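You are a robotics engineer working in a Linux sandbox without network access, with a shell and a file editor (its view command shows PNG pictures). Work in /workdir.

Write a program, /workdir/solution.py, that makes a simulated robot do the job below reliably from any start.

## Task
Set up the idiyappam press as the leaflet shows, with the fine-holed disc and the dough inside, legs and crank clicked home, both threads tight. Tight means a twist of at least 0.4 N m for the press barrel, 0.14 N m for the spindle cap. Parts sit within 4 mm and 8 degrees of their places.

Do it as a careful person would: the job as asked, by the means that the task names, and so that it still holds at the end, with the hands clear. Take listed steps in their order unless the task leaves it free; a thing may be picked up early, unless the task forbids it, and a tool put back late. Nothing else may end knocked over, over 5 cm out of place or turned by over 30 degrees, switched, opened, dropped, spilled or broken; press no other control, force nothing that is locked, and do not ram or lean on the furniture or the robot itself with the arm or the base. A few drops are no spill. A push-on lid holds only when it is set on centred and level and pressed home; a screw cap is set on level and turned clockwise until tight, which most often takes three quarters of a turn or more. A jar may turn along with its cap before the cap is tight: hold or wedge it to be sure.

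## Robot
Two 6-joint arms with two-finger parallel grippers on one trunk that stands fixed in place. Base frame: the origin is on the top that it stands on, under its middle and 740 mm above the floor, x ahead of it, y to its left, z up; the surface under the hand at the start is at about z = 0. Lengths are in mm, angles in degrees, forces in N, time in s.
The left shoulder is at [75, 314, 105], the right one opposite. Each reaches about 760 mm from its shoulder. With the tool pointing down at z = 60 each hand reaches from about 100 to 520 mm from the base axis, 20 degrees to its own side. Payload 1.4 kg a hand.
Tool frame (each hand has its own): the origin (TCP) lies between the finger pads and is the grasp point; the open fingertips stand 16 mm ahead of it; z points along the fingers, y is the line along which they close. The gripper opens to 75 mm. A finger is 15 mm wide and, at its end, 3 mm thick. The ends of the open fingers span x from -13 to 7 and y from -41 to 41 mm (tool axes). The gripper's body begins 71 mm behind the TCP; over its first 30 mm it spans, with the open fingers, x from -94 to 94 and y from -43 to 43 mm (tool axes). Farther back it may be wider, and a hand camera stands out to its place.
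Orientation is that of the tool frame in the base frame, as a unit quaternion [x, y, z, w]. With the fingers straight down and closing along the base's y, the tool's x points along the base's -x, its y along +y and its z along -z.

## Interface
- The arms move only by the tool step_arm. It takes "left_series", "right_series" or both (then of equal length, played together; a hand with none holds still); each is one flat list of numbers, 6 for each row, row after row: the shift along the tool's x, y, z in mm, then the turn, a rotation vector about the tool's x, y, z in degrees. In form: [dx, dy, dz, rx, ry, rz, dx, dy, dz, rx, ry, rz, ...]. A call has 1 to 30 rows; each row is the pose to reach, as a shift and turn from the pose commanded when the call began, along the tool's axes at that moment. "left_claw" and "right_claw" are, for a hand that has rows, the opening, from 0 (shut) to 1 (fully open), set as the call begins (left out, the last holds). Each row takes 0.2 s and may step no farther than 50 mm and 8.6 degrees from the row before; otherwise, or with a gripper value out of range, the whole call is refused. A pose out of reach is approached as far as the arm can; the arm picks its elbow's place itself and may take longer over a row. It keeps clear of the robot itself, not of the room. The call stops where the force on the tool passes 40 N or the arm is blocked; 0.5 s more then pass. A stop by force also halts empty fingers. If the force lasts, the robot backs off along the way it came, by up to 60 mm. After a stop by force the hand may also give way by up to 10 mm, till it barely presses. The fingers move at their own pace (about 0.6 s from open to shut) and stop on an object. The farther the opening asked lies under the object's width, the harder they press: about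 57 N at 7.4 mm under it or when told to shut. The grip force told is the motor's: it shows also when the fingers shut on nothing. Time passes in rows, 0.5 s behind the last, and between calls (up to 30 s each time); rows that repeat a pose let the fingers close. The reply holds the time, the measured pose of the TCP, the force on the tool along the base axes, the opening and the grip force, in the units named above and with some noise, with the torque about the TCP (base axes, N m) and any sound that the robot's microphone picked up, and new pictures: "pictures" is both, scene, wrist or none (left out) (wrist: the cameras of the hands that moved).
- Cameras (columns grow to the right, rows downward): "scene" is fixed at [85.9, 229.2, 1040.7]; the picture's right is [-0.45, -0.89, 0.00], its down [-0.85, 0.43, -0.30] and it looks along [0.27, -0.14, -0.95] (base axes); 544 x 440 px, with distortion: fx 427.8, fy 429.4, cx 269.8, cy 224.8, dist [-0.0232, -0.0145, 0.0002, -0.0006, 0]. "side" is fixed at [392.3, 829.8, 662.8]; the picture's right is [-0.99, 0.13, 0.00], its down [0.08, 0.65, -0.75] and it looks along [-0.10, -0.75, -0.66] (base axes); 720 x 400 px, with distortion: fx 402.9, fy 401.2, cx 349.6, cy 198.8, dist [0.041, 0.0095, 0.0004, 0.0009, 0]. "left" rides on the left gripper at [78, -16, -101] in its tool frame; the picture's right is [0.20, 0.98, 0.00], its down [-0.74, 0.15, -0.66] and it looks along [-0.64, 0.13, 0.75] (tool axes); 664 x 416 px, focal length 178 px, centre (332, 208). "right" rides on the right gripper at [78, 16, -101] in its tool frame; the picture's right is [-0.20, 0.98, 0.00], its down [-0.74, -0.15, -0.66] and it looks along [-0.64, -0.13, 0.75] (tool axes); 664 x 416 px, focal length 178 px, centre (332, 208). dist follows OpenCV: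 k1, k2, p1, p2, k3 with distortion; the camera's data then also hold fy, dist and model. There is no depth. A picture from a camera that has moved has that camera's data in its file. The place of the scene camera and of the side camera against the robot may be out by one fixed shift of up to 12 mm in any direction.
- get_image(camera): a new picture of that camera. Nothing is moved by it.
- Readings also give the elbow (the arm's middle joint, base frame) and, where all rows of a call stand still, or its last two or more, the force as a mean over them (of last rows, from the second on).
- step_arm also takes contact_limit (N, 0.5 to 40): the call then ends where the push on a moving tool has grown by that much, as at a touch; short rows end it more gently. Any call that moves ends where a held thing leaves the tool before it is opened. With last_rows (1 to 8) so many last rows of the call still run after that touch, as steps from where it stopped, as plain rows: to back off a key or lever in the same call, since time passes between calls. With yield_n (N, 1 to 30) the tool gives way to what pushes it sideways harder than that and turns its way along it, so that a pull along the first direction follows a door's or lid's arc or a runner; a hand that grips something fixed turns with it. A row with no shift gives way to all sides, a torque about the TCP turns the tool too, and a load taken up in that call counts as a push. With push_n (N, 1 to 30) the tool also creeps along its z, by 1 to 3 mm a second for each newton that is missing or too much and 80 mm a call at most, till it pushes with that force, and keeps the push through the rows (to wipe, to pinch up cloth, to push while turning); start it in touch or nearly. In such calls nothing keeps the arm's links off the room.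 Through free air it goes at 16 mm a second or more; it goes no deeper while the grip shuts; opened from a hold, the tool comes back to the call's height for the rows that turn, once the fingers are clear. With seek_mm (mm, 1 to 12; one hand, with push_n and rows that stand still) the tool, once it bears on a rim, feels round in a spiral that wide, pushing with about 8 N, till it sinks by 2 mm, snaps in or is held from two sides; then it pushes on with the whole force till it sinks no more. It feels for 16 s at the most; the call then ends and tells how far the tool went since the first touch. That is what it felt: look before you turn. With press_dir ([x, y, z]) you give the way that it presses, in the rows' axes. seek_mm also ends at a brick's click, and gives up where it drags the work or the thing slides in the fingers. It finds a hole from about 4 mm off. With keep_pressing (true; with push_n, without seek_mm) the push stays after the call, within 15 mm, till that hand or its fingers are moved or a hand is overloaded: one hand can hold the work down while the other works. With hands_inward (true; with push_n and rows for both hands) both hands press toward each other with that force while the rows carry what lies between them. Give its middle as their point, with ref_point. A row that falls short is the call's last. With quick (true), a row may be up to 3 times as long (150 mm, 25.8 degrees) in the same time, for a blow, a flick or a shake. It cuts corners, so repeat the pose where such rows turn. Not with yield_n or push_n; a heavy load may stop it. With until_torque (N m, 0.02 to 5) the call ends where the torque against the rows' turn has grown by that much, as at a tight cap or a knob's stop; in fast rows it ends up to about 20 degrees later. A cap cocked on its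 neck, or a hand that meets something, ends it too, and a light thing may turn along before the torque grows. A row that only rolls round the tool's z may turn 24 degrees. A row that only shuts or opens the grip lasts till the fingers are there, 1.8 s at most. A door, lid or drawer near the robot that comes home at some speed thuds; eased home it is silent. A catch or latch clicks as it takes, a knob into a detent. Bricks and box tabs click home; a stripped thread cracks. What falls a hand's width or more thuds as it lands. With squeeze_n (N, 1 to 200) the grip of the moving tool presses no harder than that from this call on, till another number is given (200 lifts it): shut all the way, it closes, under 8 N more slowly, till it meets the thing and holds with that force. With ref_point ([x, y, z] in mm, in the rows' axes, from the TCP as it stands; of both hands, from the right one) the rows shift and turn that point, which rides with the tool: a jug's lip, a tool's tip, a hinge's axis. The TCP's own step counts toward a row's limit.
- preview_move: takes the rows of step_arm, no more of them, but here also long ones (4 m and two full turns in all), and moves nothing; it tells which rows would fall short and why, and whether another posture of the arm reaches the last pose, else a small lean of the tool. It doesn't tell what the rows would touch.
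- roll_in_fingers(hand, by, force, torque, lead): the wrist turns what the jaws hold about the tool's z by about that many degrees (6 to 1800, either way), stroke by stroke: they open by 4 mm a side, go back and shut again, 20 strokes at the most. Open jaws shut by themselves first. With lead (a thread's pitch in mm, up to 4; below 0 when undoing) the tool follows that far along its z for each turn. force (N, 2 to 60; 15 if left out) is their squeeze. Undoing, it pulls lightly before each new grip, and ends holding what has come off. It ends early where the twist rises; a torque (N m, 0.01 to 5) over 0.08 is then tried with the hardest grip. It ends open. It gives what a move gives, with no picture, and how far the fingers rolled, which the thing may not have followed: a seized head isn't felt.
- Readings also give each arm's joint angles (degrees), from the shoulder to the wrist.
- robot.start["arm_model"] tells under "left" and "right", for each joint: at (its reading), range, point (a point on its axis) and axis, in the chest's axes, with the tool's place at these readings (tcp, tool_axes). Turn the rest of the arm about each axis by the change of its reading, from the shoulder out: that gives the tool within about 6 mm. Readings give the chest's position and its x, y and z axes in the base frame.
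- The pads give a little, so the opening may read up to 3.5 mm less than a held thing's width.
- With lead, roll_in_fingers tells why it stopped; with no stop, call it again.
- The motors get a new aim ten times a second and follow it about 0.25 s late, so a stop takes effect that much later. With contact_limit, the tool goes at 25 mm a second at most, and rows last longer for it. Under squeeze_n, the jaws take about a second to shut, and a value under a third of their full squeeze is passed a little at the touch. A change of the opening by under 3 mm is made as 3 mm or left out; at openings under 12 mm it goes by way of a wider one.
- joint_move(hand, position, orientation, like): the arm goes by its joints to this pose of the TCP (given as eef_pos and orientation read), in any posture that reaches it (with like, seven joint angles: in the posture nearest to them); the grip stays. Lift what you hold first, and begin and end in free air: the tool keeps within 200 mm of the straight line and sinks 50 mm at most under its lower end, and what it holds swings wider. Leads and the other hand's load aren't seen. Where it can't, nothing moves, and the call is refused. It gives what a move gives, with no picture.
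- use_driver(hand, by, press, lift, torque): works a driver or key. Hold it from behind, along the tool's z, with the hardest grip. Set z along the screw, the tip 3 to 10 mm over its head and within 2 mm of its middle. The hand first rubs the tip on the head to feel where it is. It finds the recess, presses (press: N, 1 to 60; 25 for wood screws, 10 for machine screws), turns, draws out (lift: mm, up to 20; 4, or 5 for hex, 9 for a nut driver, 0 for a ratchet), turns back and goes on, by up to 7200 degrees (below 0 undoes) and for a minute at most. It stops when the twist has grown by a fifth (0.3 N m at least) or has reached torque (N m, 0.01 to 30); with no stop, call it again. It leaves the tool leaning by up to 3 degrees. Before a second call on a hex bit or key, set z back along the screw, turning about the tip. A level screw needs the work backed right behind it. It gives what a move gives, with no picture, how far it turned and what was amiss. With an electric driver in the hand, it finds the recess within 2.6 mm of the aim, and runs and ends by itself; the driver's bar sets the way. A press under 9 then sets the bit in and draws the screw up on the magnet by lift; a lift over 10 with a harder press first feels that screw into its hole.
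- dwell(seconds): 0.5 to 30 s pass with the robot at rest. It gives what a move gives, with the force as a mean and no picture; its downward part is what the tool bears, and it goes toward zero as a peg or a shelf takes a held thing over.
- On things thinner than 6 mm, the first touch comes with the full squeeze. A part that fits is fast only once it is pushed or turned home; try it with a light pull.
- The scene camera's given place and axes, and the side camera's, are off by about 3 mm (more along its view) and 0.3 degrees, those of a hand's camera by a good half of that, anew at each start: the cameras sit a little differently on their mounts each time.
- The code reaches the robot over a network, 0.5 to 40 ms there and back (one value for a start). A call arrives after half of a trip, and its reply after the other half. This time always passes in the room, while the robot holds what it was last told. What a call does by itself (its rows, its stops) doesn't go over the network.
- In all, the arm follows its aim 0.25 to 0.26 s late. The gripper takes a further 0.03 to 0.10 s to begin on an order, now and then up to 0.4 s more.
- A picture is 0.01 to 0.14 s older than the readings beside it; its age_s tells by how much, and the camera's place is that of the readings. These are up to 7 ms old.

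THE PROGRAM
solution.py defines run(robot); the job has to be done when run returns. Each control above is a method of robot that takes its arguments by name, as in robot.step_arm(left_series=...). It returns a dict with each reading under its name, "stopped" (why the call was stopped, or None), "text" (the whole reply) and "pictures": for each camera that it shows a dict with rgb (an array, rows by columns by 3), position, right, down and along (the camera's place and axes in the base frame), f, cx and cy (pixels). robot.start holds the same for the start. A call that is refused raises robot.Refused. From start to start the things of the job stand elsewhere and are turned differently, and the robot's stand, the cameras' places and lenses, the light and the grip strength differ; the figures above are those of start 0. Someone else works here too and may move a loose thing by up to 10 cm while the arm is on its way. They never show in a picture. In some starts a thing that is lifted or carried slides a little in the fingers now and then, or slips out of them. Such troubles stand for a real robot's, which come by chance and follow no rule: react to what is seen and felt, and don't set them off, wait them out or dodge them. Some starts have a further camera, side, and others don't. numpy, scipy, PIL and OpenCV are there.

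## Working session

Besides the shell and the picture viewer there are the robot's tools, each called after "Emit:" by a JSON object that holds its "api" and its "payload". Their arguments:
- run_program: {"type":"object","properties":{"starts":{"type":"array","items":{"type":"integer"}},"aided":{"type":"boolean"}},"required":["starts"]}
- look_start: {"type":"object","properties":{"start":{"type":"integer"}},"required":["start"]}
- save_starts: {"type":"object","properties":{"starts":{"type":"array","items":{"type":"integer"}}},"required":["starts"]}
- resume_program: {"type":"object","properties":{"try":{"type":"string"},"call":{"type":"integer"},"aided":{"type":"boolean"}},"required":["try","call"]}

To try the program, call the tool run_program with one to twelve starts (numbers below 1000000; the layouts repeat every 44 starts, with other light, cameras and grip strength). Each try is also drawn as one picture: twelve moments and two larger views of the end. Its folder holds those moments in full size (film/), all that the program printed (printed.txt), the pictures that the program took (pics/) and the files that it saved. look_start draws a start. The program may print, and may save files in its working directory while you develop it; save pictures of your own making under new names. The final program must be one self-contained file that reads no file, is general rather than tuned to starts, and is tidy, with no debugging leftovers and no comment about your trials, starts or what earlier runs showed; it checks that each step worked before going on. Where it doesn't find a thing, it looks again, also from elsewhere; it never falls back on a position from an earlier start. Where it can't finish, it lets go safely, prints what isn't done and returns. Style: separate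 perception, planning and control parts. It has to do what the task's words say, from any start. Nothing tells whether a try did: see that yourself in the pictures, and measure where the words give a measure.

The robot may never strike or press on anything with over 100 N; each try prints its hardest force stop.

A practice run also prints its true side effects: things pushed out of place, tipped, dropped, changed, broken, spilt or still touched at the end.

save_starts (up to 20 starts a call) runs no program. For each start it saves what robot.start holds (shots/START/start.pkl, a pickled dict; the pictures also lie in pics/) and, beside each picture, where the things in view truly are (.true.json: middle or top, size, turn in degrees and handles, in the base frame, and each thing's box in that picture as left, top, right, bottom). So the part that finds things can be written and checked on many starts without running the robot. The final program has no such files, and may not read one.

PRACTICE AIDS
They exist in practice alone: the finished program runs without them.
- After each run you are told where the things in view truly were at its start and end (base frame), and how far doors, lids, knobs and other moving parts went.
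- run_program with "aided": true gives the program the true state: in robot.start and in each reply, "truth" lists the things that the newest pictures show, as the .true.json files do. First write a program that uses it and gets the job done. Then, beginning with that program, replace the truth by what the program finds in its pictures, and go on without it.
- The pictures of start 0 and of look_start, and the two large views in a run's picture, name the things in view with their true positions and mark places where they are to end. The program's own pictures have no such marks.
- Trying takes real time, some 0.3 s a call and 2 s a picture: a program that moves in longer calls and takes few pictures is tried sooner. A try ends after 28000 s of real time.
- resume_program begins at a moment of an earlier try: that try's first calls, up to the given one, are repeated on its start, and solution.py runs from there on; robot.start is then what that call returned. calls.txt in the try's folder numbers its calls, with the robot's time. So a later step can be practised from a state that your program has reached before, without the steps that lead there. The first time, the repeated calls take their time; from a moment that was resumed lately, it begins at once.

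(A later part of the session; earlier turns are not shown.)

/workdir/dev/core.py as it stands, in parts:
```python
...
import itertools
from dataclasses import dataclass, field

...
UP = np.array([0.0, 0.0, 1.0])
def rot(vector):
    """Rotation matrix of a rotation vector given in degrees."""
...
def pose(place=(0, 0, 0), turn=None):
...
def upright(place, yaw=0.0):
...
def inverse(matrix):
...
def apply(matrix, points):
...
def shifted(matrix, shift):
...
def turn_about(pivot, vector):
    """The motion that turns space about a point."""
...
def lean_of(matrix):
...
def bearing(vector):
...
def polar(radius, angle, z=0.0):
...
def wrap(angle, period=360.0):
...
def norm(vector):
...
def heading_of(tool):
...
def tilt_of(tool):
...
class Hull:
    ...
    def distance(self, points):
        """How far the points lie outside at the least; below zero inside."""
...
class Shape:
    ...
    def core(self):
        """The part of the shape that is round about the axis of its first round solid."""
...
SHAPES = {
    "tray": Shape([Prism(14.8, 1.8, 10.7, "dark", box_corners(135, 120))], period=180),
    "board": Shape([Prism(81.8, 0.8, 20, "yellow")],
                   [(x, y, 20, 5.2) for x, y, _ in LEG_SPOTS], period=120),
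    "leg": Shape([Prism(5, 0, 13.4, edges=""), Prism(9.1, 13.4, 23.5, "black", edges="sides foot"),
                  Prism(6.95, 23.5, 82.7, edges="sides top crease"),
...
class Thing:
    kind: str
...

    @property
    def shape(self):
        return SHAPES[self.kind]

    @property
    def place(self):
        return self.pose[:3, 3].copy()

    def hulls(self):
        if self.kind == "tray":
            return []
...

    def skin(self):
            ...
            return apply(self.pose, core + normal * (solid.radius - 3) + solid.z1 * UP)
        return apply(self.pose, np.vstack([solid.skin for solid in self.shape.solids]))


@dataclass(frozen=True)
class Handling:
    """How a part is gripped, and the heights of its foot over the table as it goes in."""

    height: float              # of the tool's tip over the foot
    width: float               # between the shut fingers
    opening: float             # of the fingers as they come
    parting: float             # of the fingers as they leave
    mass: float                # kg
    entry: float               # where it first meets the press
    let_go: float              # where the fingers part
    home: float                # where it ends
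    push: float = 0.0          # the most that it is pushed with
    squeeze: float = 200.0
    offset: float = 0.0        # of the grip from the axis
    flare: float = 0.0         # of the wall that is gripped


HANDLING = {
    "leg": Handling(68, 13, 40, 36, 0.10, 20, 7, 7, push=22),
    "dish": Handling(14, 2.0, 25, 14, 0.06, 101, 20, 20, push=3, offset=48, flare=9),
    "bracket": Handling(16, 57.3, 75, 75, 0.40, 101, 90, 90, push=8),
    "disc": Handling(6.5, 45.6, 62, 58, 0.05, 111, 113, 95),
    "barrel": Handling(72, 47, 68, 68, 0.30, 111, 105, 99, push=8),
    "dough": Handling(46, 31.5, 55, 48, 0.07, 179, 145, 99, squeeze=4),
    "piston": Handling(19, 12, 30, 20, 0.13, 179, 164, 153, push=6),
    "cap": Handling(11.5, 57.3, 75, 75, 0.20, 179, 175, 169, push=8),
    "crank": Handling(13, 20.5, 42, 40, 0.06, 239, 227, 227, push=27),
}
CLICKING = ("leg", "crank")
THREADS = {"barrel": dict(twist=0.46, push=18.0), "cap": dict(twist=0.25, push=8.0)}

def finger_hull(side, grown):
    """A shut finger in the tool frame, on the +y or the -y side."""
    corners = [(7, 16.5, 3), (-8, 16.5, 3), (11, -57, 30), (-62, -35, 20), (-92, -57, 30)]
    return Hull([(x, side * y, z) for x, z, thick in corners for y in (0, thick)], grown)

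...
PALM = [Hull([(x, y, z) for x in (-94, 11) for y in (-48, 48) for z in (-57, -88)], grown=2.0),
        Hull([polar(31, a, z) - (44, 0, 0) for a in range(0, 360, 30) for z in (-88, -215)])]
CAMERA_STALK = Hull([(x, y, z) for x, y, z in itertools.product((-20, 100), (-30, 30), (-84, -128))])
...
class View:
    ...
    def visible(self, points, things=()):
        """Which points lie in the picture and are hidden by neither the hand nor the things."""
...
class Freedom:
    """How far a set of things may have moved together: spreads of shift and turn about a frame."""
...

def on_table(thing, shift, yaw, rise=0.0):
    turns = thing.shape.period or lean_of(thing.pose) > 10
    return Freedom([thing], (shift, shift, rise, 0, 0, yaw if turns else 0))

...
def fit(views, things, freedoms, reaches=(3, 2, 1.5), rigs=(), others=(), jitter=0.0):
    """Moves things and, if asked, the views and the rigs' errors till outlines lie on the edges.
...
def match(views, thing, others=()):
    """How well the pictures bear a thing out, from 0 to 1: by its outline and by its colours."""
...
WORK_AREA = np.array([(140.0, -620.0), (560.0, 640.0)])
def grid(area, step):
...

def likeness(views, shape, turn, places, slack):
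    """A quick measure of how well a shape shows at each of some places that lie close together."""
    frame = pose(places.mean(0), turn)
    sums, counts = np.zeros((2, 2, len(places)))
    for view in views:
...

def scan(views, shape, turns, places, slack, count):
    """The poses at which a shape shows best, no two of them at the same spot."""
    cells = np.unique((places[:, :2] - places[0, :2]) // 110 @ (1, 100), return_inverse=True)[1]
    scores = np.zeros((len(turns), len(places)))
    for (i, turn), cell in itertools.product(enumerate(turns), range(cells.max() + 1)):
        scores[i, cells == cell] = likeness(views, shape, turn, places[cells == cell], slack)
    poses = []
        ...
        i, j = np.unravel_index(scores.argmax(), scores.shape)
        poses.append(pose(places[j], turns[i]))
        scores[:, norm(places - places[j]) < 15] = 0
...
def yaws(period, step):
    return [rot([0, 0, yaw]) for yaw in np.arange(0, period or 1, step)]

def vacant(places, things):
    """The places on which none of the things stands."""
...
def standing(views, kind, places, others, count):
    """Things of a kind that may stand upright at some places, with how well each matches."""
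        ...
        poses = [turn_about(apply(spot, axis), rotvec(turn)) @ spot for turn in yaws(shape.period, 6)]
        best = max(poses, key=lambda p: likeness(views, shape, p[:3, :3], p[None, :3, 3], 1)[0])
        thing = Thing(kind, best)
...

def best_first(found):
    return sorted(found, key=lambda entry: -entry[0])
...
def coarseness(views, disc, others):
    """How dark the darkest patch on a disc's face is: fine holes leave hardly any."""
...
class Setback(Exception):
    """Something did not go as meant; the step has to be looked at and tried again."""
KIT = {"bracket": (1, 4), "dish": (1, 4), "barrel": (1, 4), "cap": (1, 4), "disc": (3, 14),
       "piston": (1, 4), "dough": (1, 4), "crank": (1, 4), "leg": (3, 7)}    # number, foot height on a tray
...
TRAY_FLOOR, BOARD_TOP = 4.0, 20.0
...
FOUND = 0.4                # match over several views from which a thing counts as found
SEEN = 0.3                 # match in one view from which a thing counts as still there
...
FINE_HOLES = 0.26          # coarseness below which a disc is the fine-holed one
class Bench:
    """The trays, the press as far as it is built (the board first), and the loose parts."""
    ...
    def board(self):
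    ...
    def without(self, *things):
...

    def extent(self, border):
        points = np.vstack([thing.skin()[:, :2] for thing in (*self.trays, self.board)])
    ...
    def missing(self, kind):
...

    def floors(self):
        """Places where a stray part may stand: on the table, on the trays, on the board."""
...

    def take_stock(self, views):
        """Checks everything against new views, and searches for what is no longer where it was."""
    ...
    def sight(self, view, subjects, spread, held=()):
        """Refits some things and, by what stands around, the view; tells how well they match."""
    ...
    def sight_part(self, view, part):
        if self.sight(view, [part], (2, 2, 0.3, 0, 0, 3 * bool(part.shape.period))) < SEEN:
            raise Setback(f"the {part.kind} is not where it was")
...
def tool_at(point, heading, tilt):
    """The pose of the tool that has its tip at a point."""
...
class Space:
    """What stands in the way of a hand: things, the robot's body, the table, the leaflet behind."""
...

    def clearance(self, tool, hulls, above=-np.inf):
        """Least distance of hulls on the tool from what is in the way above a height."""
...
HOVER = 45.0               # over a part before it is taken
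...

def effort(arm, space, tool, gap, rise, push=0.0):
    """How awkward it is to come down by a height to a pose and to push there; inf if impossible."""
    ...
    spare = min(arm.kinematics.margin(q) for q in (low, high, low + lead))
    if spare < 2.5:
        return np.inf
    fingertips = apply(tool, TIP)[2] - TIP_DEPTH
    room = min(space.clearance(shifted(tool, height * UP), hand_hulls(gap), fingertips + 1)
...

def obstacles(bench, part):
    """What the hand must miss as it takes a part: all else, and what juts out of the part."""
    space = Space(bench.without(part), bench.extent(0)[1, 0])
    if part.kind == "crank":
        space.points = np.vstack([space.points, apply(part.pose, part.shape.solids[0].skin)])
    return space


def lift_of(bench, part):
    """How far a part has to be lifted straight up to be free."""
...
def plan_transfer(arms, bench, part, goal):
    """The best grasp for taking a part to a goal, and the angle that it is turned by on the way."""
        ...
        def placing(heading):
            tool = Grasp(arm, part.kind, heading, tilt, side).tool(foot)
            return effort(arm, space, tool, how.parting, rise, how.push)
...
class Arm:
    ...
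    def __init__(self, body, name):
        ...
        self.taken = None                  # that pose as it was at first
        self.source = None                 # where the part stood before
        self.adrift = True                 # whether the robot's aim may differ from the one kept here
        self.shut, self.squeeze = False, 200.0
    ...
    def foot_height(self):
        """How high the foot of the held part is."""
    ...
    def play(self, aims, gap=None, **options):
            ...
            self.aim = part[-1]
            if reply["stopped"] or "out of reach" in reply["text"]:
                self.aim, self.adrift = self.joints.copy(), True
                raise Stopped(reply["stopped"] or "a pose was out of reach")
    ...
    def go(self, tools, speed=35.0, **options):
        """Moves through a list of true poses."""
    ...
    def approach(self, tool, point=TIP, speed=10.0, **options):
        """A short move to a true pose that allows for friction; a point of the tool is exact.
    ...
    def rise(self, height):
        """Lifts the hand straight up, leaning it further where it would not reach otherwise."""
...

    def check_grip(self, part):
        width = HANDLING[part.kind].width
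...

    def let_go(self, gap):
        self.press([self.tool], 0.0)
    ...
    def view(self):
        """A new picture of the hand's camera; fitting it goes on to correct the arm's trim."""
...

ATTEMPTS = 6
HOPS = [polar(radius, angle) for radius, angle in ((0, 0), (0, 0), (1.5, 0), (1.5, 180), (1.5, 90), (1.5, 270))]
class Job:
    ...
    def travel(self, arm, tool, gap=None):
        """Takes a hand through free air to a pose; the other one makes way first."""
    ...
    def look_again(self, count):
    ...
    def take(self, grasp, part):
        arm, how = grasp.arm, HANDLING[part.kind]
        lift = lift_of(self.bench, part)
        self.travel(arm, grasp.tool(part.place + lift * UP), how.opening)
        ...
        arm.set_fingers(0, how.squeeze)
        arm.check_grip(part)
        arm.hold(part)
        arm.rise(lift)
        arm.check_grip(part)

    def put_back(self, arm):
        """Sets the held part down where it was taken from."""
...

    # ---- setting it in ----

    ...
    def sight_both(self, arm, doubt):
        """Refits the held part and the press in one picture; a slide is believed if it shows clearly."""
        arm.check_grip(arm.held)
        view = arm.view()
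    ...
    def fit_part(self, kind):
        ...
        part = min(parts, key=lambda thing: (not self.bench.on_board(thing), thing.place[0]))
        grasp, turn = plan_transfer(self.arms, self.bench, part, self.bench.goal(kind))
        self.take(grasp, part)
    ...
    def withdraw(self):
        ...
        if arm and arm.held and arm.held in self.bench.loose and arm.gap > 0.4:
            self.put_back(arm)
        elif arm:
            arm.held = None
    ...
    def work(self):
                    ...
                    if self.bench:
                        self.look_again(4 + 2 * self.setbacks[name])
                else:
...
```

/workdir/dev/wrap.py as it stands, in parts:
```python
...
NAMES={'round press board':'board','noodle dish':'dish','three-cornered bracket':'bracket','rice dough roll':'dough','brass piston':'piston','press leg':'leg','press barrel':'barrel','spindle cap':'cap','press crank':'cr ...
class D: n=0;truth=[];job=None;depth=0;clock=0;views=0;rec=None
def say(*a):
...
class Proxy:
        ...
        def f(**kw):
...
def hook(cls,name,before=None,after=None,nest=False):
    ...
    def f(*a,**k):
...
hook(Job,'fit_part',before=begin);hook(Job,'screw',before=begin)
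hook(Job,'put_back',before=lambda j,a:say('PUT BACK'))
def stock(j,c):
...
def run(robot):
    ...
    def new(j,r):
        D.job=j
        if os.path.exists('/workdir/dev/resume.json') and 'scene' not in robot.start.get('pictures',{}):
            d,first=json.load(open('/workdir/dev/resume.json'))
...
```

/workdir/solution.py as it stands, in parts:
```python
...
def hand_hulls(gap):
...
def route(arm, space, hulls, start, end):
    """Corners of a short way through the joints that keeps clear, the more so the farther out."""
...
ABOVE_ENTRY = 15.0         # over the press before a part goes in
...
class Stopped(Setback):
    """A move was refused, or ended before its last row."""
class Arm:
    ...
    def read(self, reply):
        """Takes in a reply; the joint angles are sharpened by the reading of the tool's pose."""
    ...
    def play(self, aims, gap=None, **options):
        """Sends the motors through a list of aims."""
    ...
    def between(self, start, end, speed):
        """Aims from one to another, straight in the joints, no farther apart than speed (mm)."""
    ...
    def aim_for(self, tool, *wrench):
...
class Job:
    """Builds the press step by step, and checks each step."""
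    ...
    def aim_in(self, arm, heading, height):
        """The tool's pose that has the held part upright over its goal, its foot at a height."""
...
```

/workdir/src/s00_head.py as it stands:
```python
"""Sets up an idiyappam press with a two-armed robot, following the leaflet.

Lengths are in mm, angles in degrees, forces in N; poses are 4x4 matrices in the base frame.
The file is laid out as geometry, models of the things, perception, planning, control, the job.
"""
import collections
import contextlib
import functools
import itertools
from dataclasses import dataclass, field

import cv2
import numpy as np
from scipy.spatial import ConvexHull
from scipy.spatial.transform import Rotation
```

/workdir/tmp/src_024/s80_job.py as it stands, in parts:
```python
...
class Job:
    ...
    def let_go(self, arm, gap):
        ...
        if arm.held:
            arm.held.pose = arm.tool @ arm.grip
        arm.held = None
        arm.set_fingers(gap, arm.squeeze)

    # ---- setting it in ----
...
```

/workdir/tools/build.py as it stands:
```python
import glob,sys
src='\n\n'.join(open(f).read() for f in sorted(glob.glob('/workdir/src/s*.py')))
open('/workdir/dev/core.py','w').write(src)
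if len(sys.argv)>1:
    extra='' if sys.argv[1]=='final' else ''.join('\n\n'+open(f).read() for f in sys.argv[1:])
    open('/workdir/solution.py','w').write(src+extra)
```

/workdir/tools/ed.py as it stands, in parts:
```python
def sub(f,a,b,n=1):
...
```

```bash
cd /workdir && python - <<'E'
import sys;sys.path.insert(0,'tools')
from ed import *
M='src/s20_models.py';S='src/s40_search.py';B='src/s50_bench.py';P='src/s60_plan.py';J='src/s80_job.py';C='src/s70_control.py'
sub('src/s00_head.py','from dataclasses import dataclass, field','from dataclasses import dataclass, field, replace')
sub(M,'''    def hulls(self):
        if self.kind == "tray":''','''    @property
    def fallen(self):
        return lean_of(self.pose) > 45

    def hulls(self):
        if self.kind == "tray":''')
sub(M,'''

def finger_hull(''','''

@dataclass(frozen=True)
class Fall:
    """How a part lies when it has fallen over, and how it is gripped to be stood up."""

    lean: float                # of its axis from upright
    rights_itself: float       # the lean at which it may be let go
    grip: dict                 # what differs from its usual handling
    rolls: tuple = (0,)        # about its axis, at which it rests


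FALLS = {
    "leg": Fall(92, 0, dict(opening=34)),
    "barrel": Fall(90, 6, dict(height=72), (75, -75)),
    "dough": Fall(90, 10, dict(height=34, parting=55)),
    "piston": Fall(133, 50, dict(height=4, width=39, opening=58, parting=62)),
    "cap": Fall(114, 30, dict(height=9)),
    "crank": Fall(90, 12, dict(height=9), (90, -90)),
}


def resting(kind, yaw, lean, roll):
    """The pose of a leaning part that has its middle over the origin and rests at height zero."""
    turn = Rotation.from_euler("ZYZ", (yaw, lean, roll), degrees=True).as_matrix()
    corners = np.vstack([solid.hull.corners for solid in SHAPES[kind].solids]) @ turn.T
    return pose(-np.r_[(corners.min(0) + corners.max(0))[:2] / 2, corners[:, 2].min()], turn)


def finger_hull(''')
# search
sub(S,'''def likeness(views, shape, turn, places, slack):
    """A quick measure of how well a shape shows at each of some places that lie close together."""
    frame = pose(places.mean(0), turn)
''','''def likeness(views, shape, stance, places, slack):
    """A quick measure of how well a shape shows when shifted to each of some places near together."""
    turn, places = stance[:3, :3], places + stance[:3, 3]
    frame = pose(places.mean(0), turn)
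''')
sub(S,'def scan(views, shape, turns, places, slack, count):','def scan(views, shape, stances, places, slack, count):')
sub(S,'''    scores = np.zeros((len(turns), len(places)))
    for (i, turn), cell in itertools.product(enumerate(turns), range(cells.max() + 1)):
        scores[i, cells == cell] = likeness(views, shape, turn, places[cells == cell], slack)''','''    scores = np.zeros((len(stances), len(places)))
    for (i, stance), cell in itertools.product(enumerate(stances), range(cells.max() + 1)):
        scores[i, cells == cell] = likeness(views, shape, stance, places[cells == cell], slack)''')
sub(S,'poses.append(pose(places[j], turns[i]))','poses.append(shifted(stances[i], places[j]))')
sub(S,'return [rot([0, 0, yaw]) for yaw in','return [upright((0, 0, 0), yaw) for yaw in')
sub(S,'likeness(views, shape, p[:3, :3], p[None, :3, 3], 1)[0])','likeness(views, shape, p, np.zeros((1, 3)), 1)[0])')
sub(S,'''def best_first(''','''def lying(views, kind, places, others, count):
    """Things of a kind that may have fallen over at some places, with how well each matches."""
    fall, places = FALLS[kind], vacant(places, others)
    stances = [resting(kind, yaw, fall.lean, roll) for yaw in range(0, 360, 12) for roll in fall.rolls]
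    found = []
    for spot in scan(views, SHAPES[kind], stances, places, 2, count) if len(places) else []:
        thing = Thing(kind, spot)
        fit(views, [thing], [on_table(thing, 6, 8)], (5, 3, 2), others=others)
        found.append((match(views, thing, others), thing))
    return found


def best_first(''')
cut(B,'    def floors(self):','    def take_stock','''    def floors(self, step):
        """Places where a stray part may be: on the table, on the trays, on the board."""
        places = grid(self.extent(100), step)
        for thing, height in zip((*self.trays, self.board), (TRAY_FLOOR, TRAY_FLOOR, BOARD_TOP)):
            hull = thing.shape.solids[0].hull
            local = apply(inverse(thing.pose), places) * (1, 1, 0) + hull.centre * UP
            places[hull.distance(local) < 0, 2] = height
        return [places[places[:, 2] == height] for height in (0, TRAY_FLOOR, BOARD_TOP)]

    def candidates(self, views, kind, strays):
        count = self.missing(kind) + 2
        found = standing(views, kind, grid(self.extent(20), 4.0) + KIT[kind][1] * UP, self.things, count)
        for places in self.floors(4.0) if strays else []:
            found += standing(views, kind, places, self.things, count)
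        for places in self.floors(6.0) if strays and kind in FALLS else []:
            found += lying(views, kind, places, self.things, count + 2)
        return [thing for quality, thing in best_first(found) if quality > FOUND]

    def find_kit(self, views, strays=False):
        """Searches for the missing parts: as they are laid out or, as strays, in any way."""
        for kind in filter(self.missing, KIT):
            for thing in self.candidates(views, kind, strays):
                if self.missing(kind) and not any(thing.overlaps(other) for other in self.loose + self.spares):
                    coarse = kind == "disc" and coarseness(views, thing, self.things) > FINE_HOLES
                    (self.spares if coarse else self.loose).append(thing)

''')
sub(M,'''        return apply(self.pose, np.vstack([solid.skin for solid in self.shape.solids]))
''','''        return apply(self.pose, np.vstack([solid.skin for solid in self.shape.solids]))

    def overlaps(self, other):
        """Whether the two would take up the same room."""
        return any((hull.distance(apply(inverse(frame), b.skin())) < 1).mean() > 0.15
                   for a, b in ((self, other), (other, self)) for hull, frame in a.hulls())
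''')
sub(B,'''(2, 2, 0.3, 0, 0, 3 * bool(part.shape.period))) < SEEN''','''(2, 2, 0.3, 0, 0, 3 * (part.fallen or part.shape.period > 0))) < SEEN''')
sub('src/s30_vision.py','''    turns = thing.shape.period or lean_of(thing.pose) > 10
    return Freedom([thing], (shift, shift, rise, 0, 0, yaw if turns else 0))''','''    return Freedom([thing], (shift, shift, 0, 0, 0, yaw if thing.fallen or thing.shape.period else 0))''')
sub('src/s30_vision.py','def on_table(thing, shift, yaw, rise=0.0):','def on_table(thing, shift, yaw):')
# planning
cut(P,'@dataclass(frozen=True)\nclass Grasp','def effort(','''@dataclass(frozen=True)
class Grasp:
    """Which arm takes a part, and how."""

    arm: object
    how: Handling
    heading: float
    tilt: float
    side: int = 1
    axis: tuple = (0, 0, 1)    # from the part's foot toward the grip

    def tool(self, foot, turned=0.0):
        """The tool's pose when the part's foot is at a place and the part is turned by an angle."""
        how, heading = self.how, self.heading + turned
        point = foot + how.height * np.array(self.axis) + polar(self.side * how.offset, heading + 90)
        return (turn_about(point, polar(-self.side * how.flare, heading))
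                @ tool_at(point, heading, self.tilt))


''')
sub(P,'Grasp(arm, part.kind, ','Grasp(arm, how, ',0)
sub(P,'''    if spare < 2.5:
        return np.inf
''','''    if spare < 2.5 or min(apply(tool, hull.corners)[:, 2].min() for hull in (*PALM, CAMERA_STALK)) < 12:
        return np.inf
''')
cut(P,'def obstacles(','def lift_of(','''def obstacles(bench, part, stand_in=None):
    """What the hand must miss at a part, or at a stand-in for it: all else, and what juts out."""
    space, part = Space(bench.without(part), bench.extent(0)[1, 0]), stand_in or part
    if part.kind == "crank":
        space.points = np.vstack([space.points, apply(part.pose, part.shape.solids[0].skin)])
    return space


''')
open('/workdir/'+P,'a').write('''

def fallen_grasps(arms, space, part, leans):
    """Grasps of a fallen part with the fingers leaning toward its foot, the easiest first."""
    how, axis = replace(HANDLING[part.kind], **FALLS[part.kind].grip), part.pose[:3, 2]
    shortfall = max(part.skin()[:, 2].min() + 10.5 - apply(part.pose, how.height * UP)[2], 0)
    space, options = space.plus(part), []
    for arm, lean, way in itertools.product(arms, leans, (1, -1)):
        grasp = Grasp(arm, how, bearing(-way * axis), way * lean, axis=tuple(axis + shortfall / how.height * UP))
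        options.append((effort(arm, space, grasp.tool(part.place), how.opening, HOVER) - lean, grasp))
    return [grasp for cost, grasp in sorted(options, key=lambda entry: entry[0]) if cost < np.inf]


def plan_righting(arms, bench, part):
    """A grasp for a fallen part, and a pose on the bare table: standing, or else lying handier."""
    fall, space = FALLS[part.kind], Space(bench.without(part), bench.extent(0)[1, 0])
    roll = Rotation.from_matrix(part.pose[:3, :3]).as_euler("ZYZ", degrees=True)[2]
    hulls, steep = Thing(part.kind, np.eye(4)).hulls(), range(24, 46, 3)
    spots = [spot for spot in bench.floors(30.0)[0] if spot[0] > WORK_AREA[0, 0] and bench.amid(spot)]
    for leans, lean in ((steep, fall.rights_itself), ((-12, 0, 12), fall.lean)):
        poses = [shifted(resting(part.kind, yaw, lean, roll), spot) for yaw in range(0, 360, 20) for spot in spots]
        ends = [Thing(part.kind, end) for end in poses if space.clearance(end, hulls, 0.5) > 22]
        for grasp in fallen_grasps(arms, space, part, leans)[:6]:
            hold = inverse(part.pose) @ grasp.tool(part.place)
            costs = [effort(grasp.arm, space.plus(end), end.pose @ hold, grasp.how.parting, HOVER) for end in ends]
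            for cost, end in sorted(zip(costs, ends), key=lambda entry: entry[0]):
                if cost < np.inf and (leans is steep or fallen_grasps(arms, space, end, steep[3:])):
                    return grasp, end.pose
    raise Setback(f"no arm can stand the {part.kind} up")
''')
cut(P,'def obstacles(','def lift_of(','''def obstacles(bench, part):
    """What the hand must miss as it takes a part: all else, and the crank's own knob."""
    space = Space(bench.without(part), bench.extent(0)[1, 0])
    return space.plus(part) if part.kind == "crank" else space


''')
sub(P,'''    def clearance(self, tool''','''    def plus(self, thing):
        space = Space([], self.back, self.floor)
        space.points = np.vstack([self.points, thing.skin()])
        return space

    def clearance(self, tool''')
sub(B,'''    def extent(self, border):''','''    def amid(self, place):
        low, high = self.extent(0)
        return low[1] < place[1] < high[1] and place[0] < high[0]

    def extent(self, border):''')
# control
sub(C,'''            if reply["stopped"] or "out of reach" in reply["text"]:
''','''            if "left the tool" in (reply["stopped"] or ""):
                self.held = None
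            if reply["stopped"] or "out of reach" in reply["text"]:
''')
cut(C,'    def check_grip(','    def let_go(','''    def check_grip(self, kind, width):
        if abs(self.gap - width) > min(5.0, 0.8 * width):
            raise Setback(f"the fingers do not hold the {kind}")

    def hold(self, part, how):
        """Notes how a part sits between the fingers that have shut on it, and lined it up."""
        if not part.shape.period and not part.fallen:
            part.pose = upright(part.place, heading_of(self.tool))
        grip = inverse(self.tool) @ part.pose
        if not how.offset:
            centre, axis = apply(grip, how.height * UP), grip[:3, 2]
            grip = turn_about(centre, np.degrees(np.cross(axis, axis * (1, 0, 1)))) @ grip
            grip[1, 3] -= centre[1]
        self.held, self.how, self.grip, self.taken, self.source = part, how, grip, grip, part.pose

''')
sub(C,'''        self.source = None                 # where the part stood before
''','''        self.how, self.source = None, None    # its handling, and the pose that it was taken from
''')
sub(J,'''        arm, how = grasp.arm, HANDLING[part.kind]
        lift = lift_of''','''        arm, how = grasp.arm, grasp.how
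        lift = lift_of''')
sub(J,'''        arm.check_grip(part)
        arm.hold(part)
        arm.rise(lift)
        arm.check_grip(part)
''','''        arm.check_grip(part.kind, how.width)
        arm.hold(part, how)
        arm.rise(lift)
        arm.check_grip(part.kind, how.width)
''')
sub(J,'arm.check_grip(arm.held)','arm.check_grip(arm.held.kind, arm.how.width)')
sub(J,'arm.check_grip(part)','arm.check_grip(kind, how.width)')
cut(J,'    def put_back(','    # ---- setting it in','''    def put_down(self, arm, end):
        """Brings the held part over a pose, lowers it till it touches, and lets go."""
        def tool(height):
            return shifted(end, height * UP) @ inverse(arm.grip)

        part, lift = arm.held, lift_of(self.bench, Thing(arm.held.kind, end))
        self.travel(arm, tool(lift))
        part.pose = arm.tool @ arm.grip
        self.bench.sight(arm.view(), self.bench.trays, np.zeros(6), [part])
        for height in (*np.arange(lift - 5, 6, -5), 3, 0, -2):
            arm.approach(tool(height), arm.grip[:3, 3])
            if arm.foot_height() > end[2, 3] + height + 3.5:
                break
        part.pose = end
        arm.let_go(arm.how.parting)
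        arm.rise(lift)

''')
sub(J,'''        grasp, turn = plan_transfer(''','''        if part.fallen:
            grasp, end = plan_righting(self.arms, self.bench, part)
            self.take(grasp, part)
            self.put_down(grasp.arm, end)
            raise Setback(f"the {kind} had fallen over")
        grasp, turn = plan_transfer(''')
sub(J,'''            self.put_back(arm)
''','''            arm.held.pose = arm.tool @ arm.grip
            arm.rise(lift_of(self.bench, arm.held))
            self.put_down(arm, arm.source)
''')
sub(J,'ATTEMPTS = 6','ATTEMPTS = 8')
sub(J,'self.look_again(4 + 2 * self.setbacks[name])','self.look_again(5 + self.setbacks[name] % 4)')
sub('dev/wrap.py',"hook(Job,'put_back',before=lambda j,a:say('PUT BACK'))","hook(Job,'put_down',before=lambda j,a,e:say('PUT DOWN',e[:3,3],lean_of(e)))")
E
python tools/build.py; ls runs/025_start47/*.pkl; cat > tmp/l1.py <<'E'
import sys;sys.path.insert(0,'tools')
from dv import *
import core,types
class U(pickle.Unpickler):
    def find_class(s,m,n): return getattr(core,n) if hasattr(core,n) and m.split('.')[0] not in('numpy','collections','builtins') else super().find_class(m,n)
def load(f): return U(open(f,'rb')).load()
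def tr(t): return f"{t['name']} {t['centre']} tilt {t['tilt']} yaw {t['yaw']} {t['foot_top_z']}"
if __name__=='__main__':
    b,V,T=load(sys.argv[1]);kind=sys.argv[2];t0=time.time()
    oc=Bench.candidates
    import core
    bf=core.best_first
    def best_first(f):
        r=bf(f);print([(round(q,2),t.place.round(),round(lean_of(t.pose))) for q,t in r[:5]]);return r
    core.best_first=best_first
    b.take_stock(V);print(time.time()-t0,[tr(t) for t in T if NAMES.get(t['name'])==kind])
    P=[t for t in b.loose if t.kind==kind]
    if P:
        p=min(P,key=lambda t:-t.fallen);X=p.skin().mean(0);W=sorted([v for v in V if v.visible(X[None],b.without(p))[0]],key=lambda v:norm(v.eye-X))[:4]
        sheet([crop(v,X,50,3,[p],b.things) for v in W],4)
E
export OMP_NUM_THREADS=1; python tmp/l1.py runs/025_start47/stock434.pkl dough
```

```text
runs/025_start47/rec.pkl
runs/025_start47/step0.pkl
runs/025_start47/step1.pkl
runs/025_start47/step2.pkl
runs/025_start47/step3.pkl
runs/025_start47/step4.pkl
runs/025_start47/step5.pkl
runs/025_start47/step6.pkl
runs/025_start47/step7.pkl
runs/025_start47/step8.pkl
runs/025_start47/stock434.pkl
runs/025_start47/stock473.pkl
runs/025_start47/stock520.pkl
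runs/025_start47/stock575.pkl
runs/025_start47/stock638.pkl
[(0.61, array([265., -62.,  19.]), 90), (0.37, array([540.,  66.,  19.]), 90), (0.36, array([ 537., -155.,   19.]), 90), (0.34, array([ 114., -306.,   -0.]), 0), (0.34, array([ 142., -328.,   19.]), 90)]
37.51035284996033 ['rice dough roll [234.0, -73.0, 19.0] tilt 90 yaw -79.0 [-7.0, 44.0]']Traceback (most recent call last):
  File "/workdir/tmp/l1.py", line 19, in <module>
    p=min(P,key=lambda t:-t.fallen);X=p.skin().mean(0);W=sorted([v for v in V if v.visible(X[None],b.without(p))[0]],key=lambda v:norm(v.eye-X))[:4]
  File "/workdir/tmp/l1.py", line 19, in <lambda>
    p=min(P,key=lambda t:-t.fallen);X=p.skin().mean(0);W=sorted([v for v in V if v.visible(X[None],b.without(p))[0]],key=lambda v:norm(v.eye-X))[:4]
                         ^^^^^^^^^
TypeError: The numpy boolean negative, the `-` operator, is not supported, use the `~` operator or the logical_not function instead.
```

```bash
cd /workdir && python - <<'E'
import sys;sys.path.insert(0,'tools')
from ed import *
sub('src/s50_bench.py','if quality > FOUND]','if quality > FOUND + 0.05 * strays]')
sub('tmp/l1.py','-t.fallen','not t.fallen')
E
python tools/build.py; cat > tmp/l2.py <<'E'
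import sys;sys.path.insert(0,'tmp')
from l1 import *
import warnings
rng=np.random.default_rng(int(sys.argv[1]))
STEP={'leg':1,'barrel':6,'dough':8,'piston':9,'cap':10,'crank':12}
for kind in sys.argv[2:]:
  for s in (15,16,44,45,46,48,49):
    n,j,_=load(f'runs/025_start{s}/step{STEP[kind]}.pkl');b=j.bench
    p=min((t for t in b.loose if t.kind==kind),key=lambda t:t.place[0]);a,g=p.place,b.board.place;f=FALLS[kind];out=[]
    for trial in range(2):
        F=np.vstack(b.floors(6.0));sp=Space(b.without(p),999)
        while True:
            X=a+(g-a)*rng.uniform(0,.9)+rng.normal(size=3)*50;X=F[norm((F-X)[:,:2]).argmin()]
            p.pose=shifted(resting(kind,rng.uniform(0,360),f.lean,rng.choice(f.rolls)),X)
            if sp.clearance(p.pose,Thing(kind,np.eye(4)).hulls(),X[2]+.5)>0 and not any(p.overlaps(o) for o in b.without(p)): break
        t0=time.time();o=f'({X[0]:.0f},{X[1]-g[1]:.0f},{X[2]:.0f})'
        for k in range(2):
            try: gr,end=plan_righting(j.arms,b,p)
            except Setback: o+=' NONE'+('!' if fallen_grasps(j.arms,Space(b.without(p),b.extent(0)[1,0]),p,(-12,0,12)) else '');break
            T=end@inverse(p.pose)@gr.tool(p.place);o+=f' {gr.arm.name[0]}{gr.tilt}>{tilt_of(T):.0f}@({end[0,3]:.0f},{end[1,3]-g[1]:.0f})'
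            p.pose=end
            if lean_of(end)<60: break
        out.append(o+f' {time.time()-t0:.0f}s')
    print(kind,s,' | '.join(out),flush=True)
E
export OMP_NUM_THREADS=1; (timeout 550 python tmp/l2.py 0 leg dough cap > tmp/o1 2>&1 &  timeout 550 python tmp/l2.py 1 barrel piston crank > tmp/o2 2>&1; wait); cat tmp/o1 tmp/o2 | cut -c1-200
```

```text
leg 15 (385,117,0) l0>-0@(141,13) r33>-59@(163,-297) 6s | (331,-15,20) r30>-62@(163,-297) 2s
leg 16 (372,263,4) l33>-59@(216,119) 3s | (480,287,0) NONE 3s
leg 44 (380,119,0) l42>-50@(212,125) 3s | (386,239,4) l36>-56@(182,395) 3s
leg 45 (357,302,4) l12>12@(149,-326) l42>-50@(201,20) 10s | (489,116,0) NONE 3s
leg 46 (454,275,4) NONE 3s | (430,173,4) NONE 3s
leg 48 (306,-20,20) l45>-47@(186,76) 2s | (456,262,0) NONE 2s
leg 49 (380,89,0) NONE 3s | (380,245,4) l0>0@(147,55) l42>-50@(170,131) 7s
dough 15 (367,-172,4) r45>-35@(168,-180) 2s | (451,-172,4) l-12>-12@(168,-175) l45>-35@(168,183) 5s
dough 16 (342,-72,20) NONE 2s | (408,-78,0) r45>-35@(155,-274) 3s
dough 44 (212,-73,0) l45>-35@(185,128) 3s | (398,-163,4) r-12>-12@(138,-259) l45>-35@(185,128) 6s
dough 45 (261,3,0) NONE 2s | (423,-189,4) r0>0@(146,-42) r45>-35@(175,-372) 6s
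dough 46 (262,-98,0) l45>-35@(140,224) 2s | (298,-158,4) r45>-35@(147,-380) 2s
dough 48 (360,-94,0) NONE 2s | (270,-172,4) r0>-0@(151,-73) l45>-35@(157,100) 3s
dough 49 (398,-168,4) r39>-41@(169,-133) 3s | (308,-108,0) NONE 2s
cap 15 (361,-233,4) r0>0@(162,-84) l45>-39@(168,213) 6s | (325,-209,4) l45>-39@(168,213) 2s
cap 16 (378,-366,4) r-45>39@(184,57) 3s | (408,-102,0) r-12>-12@(181,70) l45>-39@(181,59) 7s
cap 44 (446,-242,4) r-12>-12@(147,-256) l45>-39@(150,338) 9s | (452,-218,4) l45>-39@(150,338) 3s
cap 45 (321,-177,4) l-12>-12@(137,11) r45>-39@(171,-393) 8s | (453,-321,4) l45>-39@(147,50) 4s
cap 46 (268,-260,4) l45>-39@(141,254) 3s | (370,-164,4) l45>-39@(141,254) 3s
cap 48 (378,-76,0) l12>12@(161,-65) l45>-39@(156,68) 5s | (330,-244,4) r-12>-12@(179,77) r45>-39@(151,-44) 5s
cap 49 (380,-173,4) r45>-39@(140,-71) 4s | (392,-119,0) r45>-39@(140,-71) 4s
barrel 15 (409,-81,0) NONE 2s | (421,-237,4) r45>-39@(167,-139) 2s
barrel 16 (426,-91,0) r12>12@(124,-65) l45>-39@(152,-11) 5s | (432,-85,0) r45>-39@(144,-407) 2s
barrel 44 (422,-211,4) r12>12@(161,-3) l45>-39@(231,82) 6s | (410,-235,4) r0>0@(172,104) r45>-39@(169,-219) 6s
barrel 45 (477,-82,0) NONE 2s | (411,-208,4) NONE 2s
barrel 46 (484,-67,0) NONE 2s | (436,-55,0) NONE 2s
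barrel 48 (408,-50,0) NONE 2s | (324,-224,4) r33>-51@(152,6) 1s
barrel 49 (428,-169,4) r0>0@(115,62) l45>-39@(183,117) 6s | (440,-49,0) r0>-0@(232,105) r45>-39@(200,-58) 6s
piston 15 (361,-322,4) NONE 2s | (367,-190,4) l12>12@(437,121) l45>-38@(167,183) 8s
piston 16 (234,-84,0) NONE 3s | (222,-114,0) NONE 3s
piston 44 (344,-188,4) r12>12@(152,7) r45>-38@(153,-293) 11s | (410,-110,0) NONE 3s
piston 45 (405,-171,4) r12>12@(173,-216) r45>-38@(174,-401) 7s | (327,-267,4) r-12>-12@(140,-282) l45>-38@(176,141) 12s
piston 46 (334,-260,4) l45>-38@(142,224) 2s | (274,-284,4) l45>-38@(142,224) 2s
piston 48 (240,-148,4) l-12>-12@(154,-43) l-12>-12@(154,-43) 6s | (216,-70,0) NONE 2s
piston 49 (332,-305,4) NONE 2s | (404,-89,0) r-12>-12@(232,105) r45>-38@(140,-73) 7s
crank 15 (229,-250,4) NONE 2s | (391,-214,4) NONE 3s
crank 16 (324,-298,4) NONE 3s | (270,-226,4) NONE 3s
crank 44 (404,-272,4) NONE 3s | (398,-326,4) NONE 3s
crank 45 (357,-205,4) NONE 3s | (315,-115,0) NONE 3s
crank 46 (322,-290,4) NONE 3s | (268,-248,4) NONE 3s
crank 48 (336,-213,4) NONE 2s | (264,-213,4) NONE 2s
crank 49 (356,-238,4) NONE 3s | (344,-304,4) NONE 3s
```

```bash
cd /workdir && python - <<'E'
import sys;sys.path.insert(0,'tools')
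from ed import *
M='src/s20_models.py';P='src/s60_plan.py'
cut(M,'    grip: dict ','def resting(','''    heights: tuple             # of grips along its axis; the first serves to stand it up
    grip: dict                 # what else differs from its usual handling
    rolls: tuple = (0,)        # about its axis, at which it rests


FALLS = {
    "leg": Fall(92, 0, (68, 50, 34), dict(opening=30, parting=34)),
    "barrel": Fall(90, 6, (72, 32, 14), dict(opening=64), (75, -75)),
    "dough": Fall(90, 10, (34, 20), dict(opening=52, parting=55)),
    "piston": Fall(133, 50, (4,), dict(width=39, opening=54, parting=62)),
    "cap": Fall(114, 30, (9,), dict(opening=72)),
    "crank": Fall(90, 12, (26,), dict(width=18, opening=34, offset=56), (90, -90)),
}


''')
cut(P,'def fallen_grasps(',None,'''def fallen_grasps(arms, space, part, leans, heights):
    """Grasps of a fallen part with the fingers leaning toward its foot, the easiest first."""
    space, axis, options = space.plus(part), part.pose[:3, 2], []
    lowest_tip = part.skin()[:, 2].min() + 10.5
    for arm, lean, height, way in itertools.product(arms, leans, heights, (1, -1)):
        how = replace(HANDLING[part.kind], height=height, **FALLS[part.kind].grip)
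        heading, shortfall = bearing(-way * axis), max(lowest_tip - apply(part.pose, height * UP)[2], 0)
        side = np.sign(part.pose[:3, 0] @ polar(1, heading + 90))
        grasp = Grasp(arm, how, heading, way * lean, side, tuple(axis + shortfall / height * UP))
        cost = effort(arm, space, grasp.tool(part.place), how.opening, HOVER)
        options.append((cost + 0.5 * abs(lean - leans[0]), grasp))
    return [grasp for cost, grasp in sorted(options, key=lambda entry: entry[0]) if cost < np.inf]


def plan_righting(arms, bench, part):
    """A grasp for a fallen part, and a pose on the bare table: standing, or else lying handier."""
    fall, space = FALLS[part.kind], Space(bench.without(part), bench.extent(0)[1, 0])
    roll = Rotation.from_matrix(part.pose[:3, :3]).as_euler("ZYZ", degrees=True)[2]
    hulls, spots = Thing(part.kind, np.eye(4)).hulls(), bench.bare_spots()
    steep = range(42, 26, -3), fall.heights[:1]
    anyhow = sorted(range(-42, 43, 6), key=abs), fall.heights
    for grips, lean in ((steep, fall.rights_itself), (anyhow, fall.lean)):
        poses = [shifted(resting(part.kind, yaw, lean, roll), spot) for yaw in range(0, 360, 20) for spot in spots]
        ends = [Thing(part.kind, end) for end in poses if space.clearance(end, hulls, 0.5) > 22]
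        for grasp in fallen_grasps(arms, space, part, *grips)[:8]:
            hold = inverse(part.pose) @ grasp.tool(part.place)
            costs = [effort(grasp.arm, space.plus(end), end.pose @ hold, grasp.how.parting, HOVER) for end in ends]
            for cost, end in sorted(zip(costs, ends), key=lambda entry: entry[0]):
                if cost < np.inf and (grips is steep or len(fallen_grasps(arms, space, end, *steep)) > 3):
                    return grasp, end.pose
    raise Setback(f"no arm can stand the {part.kind} up")
''')
B='src/s50_bench.py'
cut(B,'    def amid(','    def extent(','')
sub(B,'''    def candidates(''','''    def bare_spots(self):
        """Places on the table itself, before and between the trays."""
        spots, (low, high) = self.floors(30.0)[0], self.extent(0)
        return spots[((spots[:, :2] > (WORK_AREA[0, 0], low[1])) & (spots[:, :2] < high)).all(1)]

    def candidates(''')
sub('tmp/l2.py',"p,(-12,0,12))","p,(0,-12,12),f.heights)")
E
python tools/build.py; export OMP_NUM_THREADS=1; (timeout 550 python tmp/l2.py 0 leg dough cap > tmp/o1 2>&1 &  timeout 550 python tmp/l2.py 1 barrel piston crank > tmp/o2 2>&1; wait); cat tmp/o1 tmp/o2 | cut -c1-200 | grep -E "NONE|crank|Err"
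```

```text
leg 16 (372,263,4) l33>-59@(216,119) 2s | (480,287,0) NONE 3s
leg 45 (357,302,4) l0>0@(149,-0) r36>-56@(171,-340) 9s | (489,116,0) NONE 3s
leg 46 (454,275,4) NONE 3s | (430,173,4) l6>6@(120,-39) r36>-56@(143,-289) 6s
leg 48 (306,-20,20) l42>-50@(216,106) 1s | (456,262,0) NONE 2s
dough 16 (342,-72,20) NONE 2s | (408,-78,0) r-39>41@(184,56) 2s
dough 45 (261,3,0) NONE 2s | (423,-189,4) l12>12@(158,-15) r39>-41@(174,-403) 7s
dough 49 (398,-168,4) r39>-41@(169,-133) 3s | (308,-108,0) NONE 2s
barrel 45 (477,-82,0) NONE 2s | (411,-208,4) r0>0@(132,-61) r42>-42@(160,-274) 6s
barrel 46 (484,-67,0) NONE 2s | (436,-55,0) r42>-42@(146,-251) 2s
piston 16 (234,-84,0) NONE 3s | (222,-114,0) NONE 2s
piston 44 (344,-188,4) r0>0@(152,7) r0>0@(152,7) 16s | (410,-110,0) NONE 2s
piston 48 (240,-148,4) l0>0@(155,-42) l0>0@(155,-42) 6s | (216,-70,0) NONE 2s
piston 49 (332,-305,4) NONE 2s | (404,-89,0) r-12>-12@(232,105) r0>0@(232,105) 14s
crank 15 (229,-250,4) NONE 3s | (391,-214,4) r42>-36@(157,-235) 2s
crank 16 (324,-298,4) r42>-36@(198,-63) 2s | (270,-226,4) r6>6@(138,91) r42>-36@(198,-63) 6s
crank 44 (404,-272,4) r0>-0@(206,-18) l42>-36@(204,77) 7s | (398,-326,4) r36>-42@(164,-241) 2s
crank 45 (357,-205,4) r36>-42@(191,-318) 2s | (315,-115,0) NONE 3s
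crank 46 (322,-290,4) r0>-0@(197,-103) l42>-36@(117,239) 5s | (268,-248,4) r0>-0@(197,-103) l42>-36@(117,239) 5s
crank 48 (336,-213,4) r39>-39@(153,42) 1s | (264,-213,4) r42>-36@(162,12) 1s
crank 49 (356,-238,4) r-30>48@(167,66) 3s | (344,-304,4) r0>0@(168,109) l42>-36@(164,437) 6s
```

```bash
cd /workdir && python - <<'E'
import sys;sys.path.insert(0,'tools')
from ed import *
sub('src/s20_models.py','Fall(133, 50,','Fall(133, 57,')
E
cat > dev/drop.py <<'E'
# ---------------- practice only: drops parts on purpose to exercise the recovery ----------------
_set_in=Job.set_in
def set_in(j,arm,heading):
    if not hasattr(D,'drops'):
        D.rng=np.random.default_rng(int(abs(j.bench.board.place[1])*1000)%100000)
        D.drops=set(D.rng.choice(DROP_KINDS,DROP_COUNT,replace=False))
    kind=arm.held.kind
    if kind in D.drops:
        D.drops.remove(kind);how=HANDLING[kind]
        tool=j.aim_in(arm,heading,how.entry+ABOVE_ENTRY)
        corners=route(arm,j.space(arm),hand_hulls(arm.gap)+Thing(kind,arm.grip).hulls(),arm.aim,arm.aim_for(tool))
        aims=[arm.aim]
        for c in corners: aims+=arm.between(aims[-1],c,28)
        k=0 if D.rng.random()<DROP_EARLY else int(D.rng.uniform(.1,.85)*len(aims))
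        if k: arm.play(aims[1:k+1])
        at=(arm.tool@arm.grip)[:3,3];say('DROP',kind,at);print('DROP',D.n,kind,at)
        arm.held=None
        arm.play((aims[k+1:k+4] if k else [])+[aims[min(k+3,len(aims)-1)] if k else arm.aim]*4,min(arm.gap+12,75))
        raise Stopped('dropped on purpose')
    return _set_in(j,arm,heading)
Job.set_in=set_in
DROP_KINDS=['leg','leg','dish','bracket','disc','barrel','dough','piston','cap','crank'];DROP_COUNT=3;DROP_EARLY=.3
E
python tools/build.py dev/wrap.py dev/drop.py && python -c "import ast;ast.parse(open('solution.py').read())"
```

```text
(no output)
```

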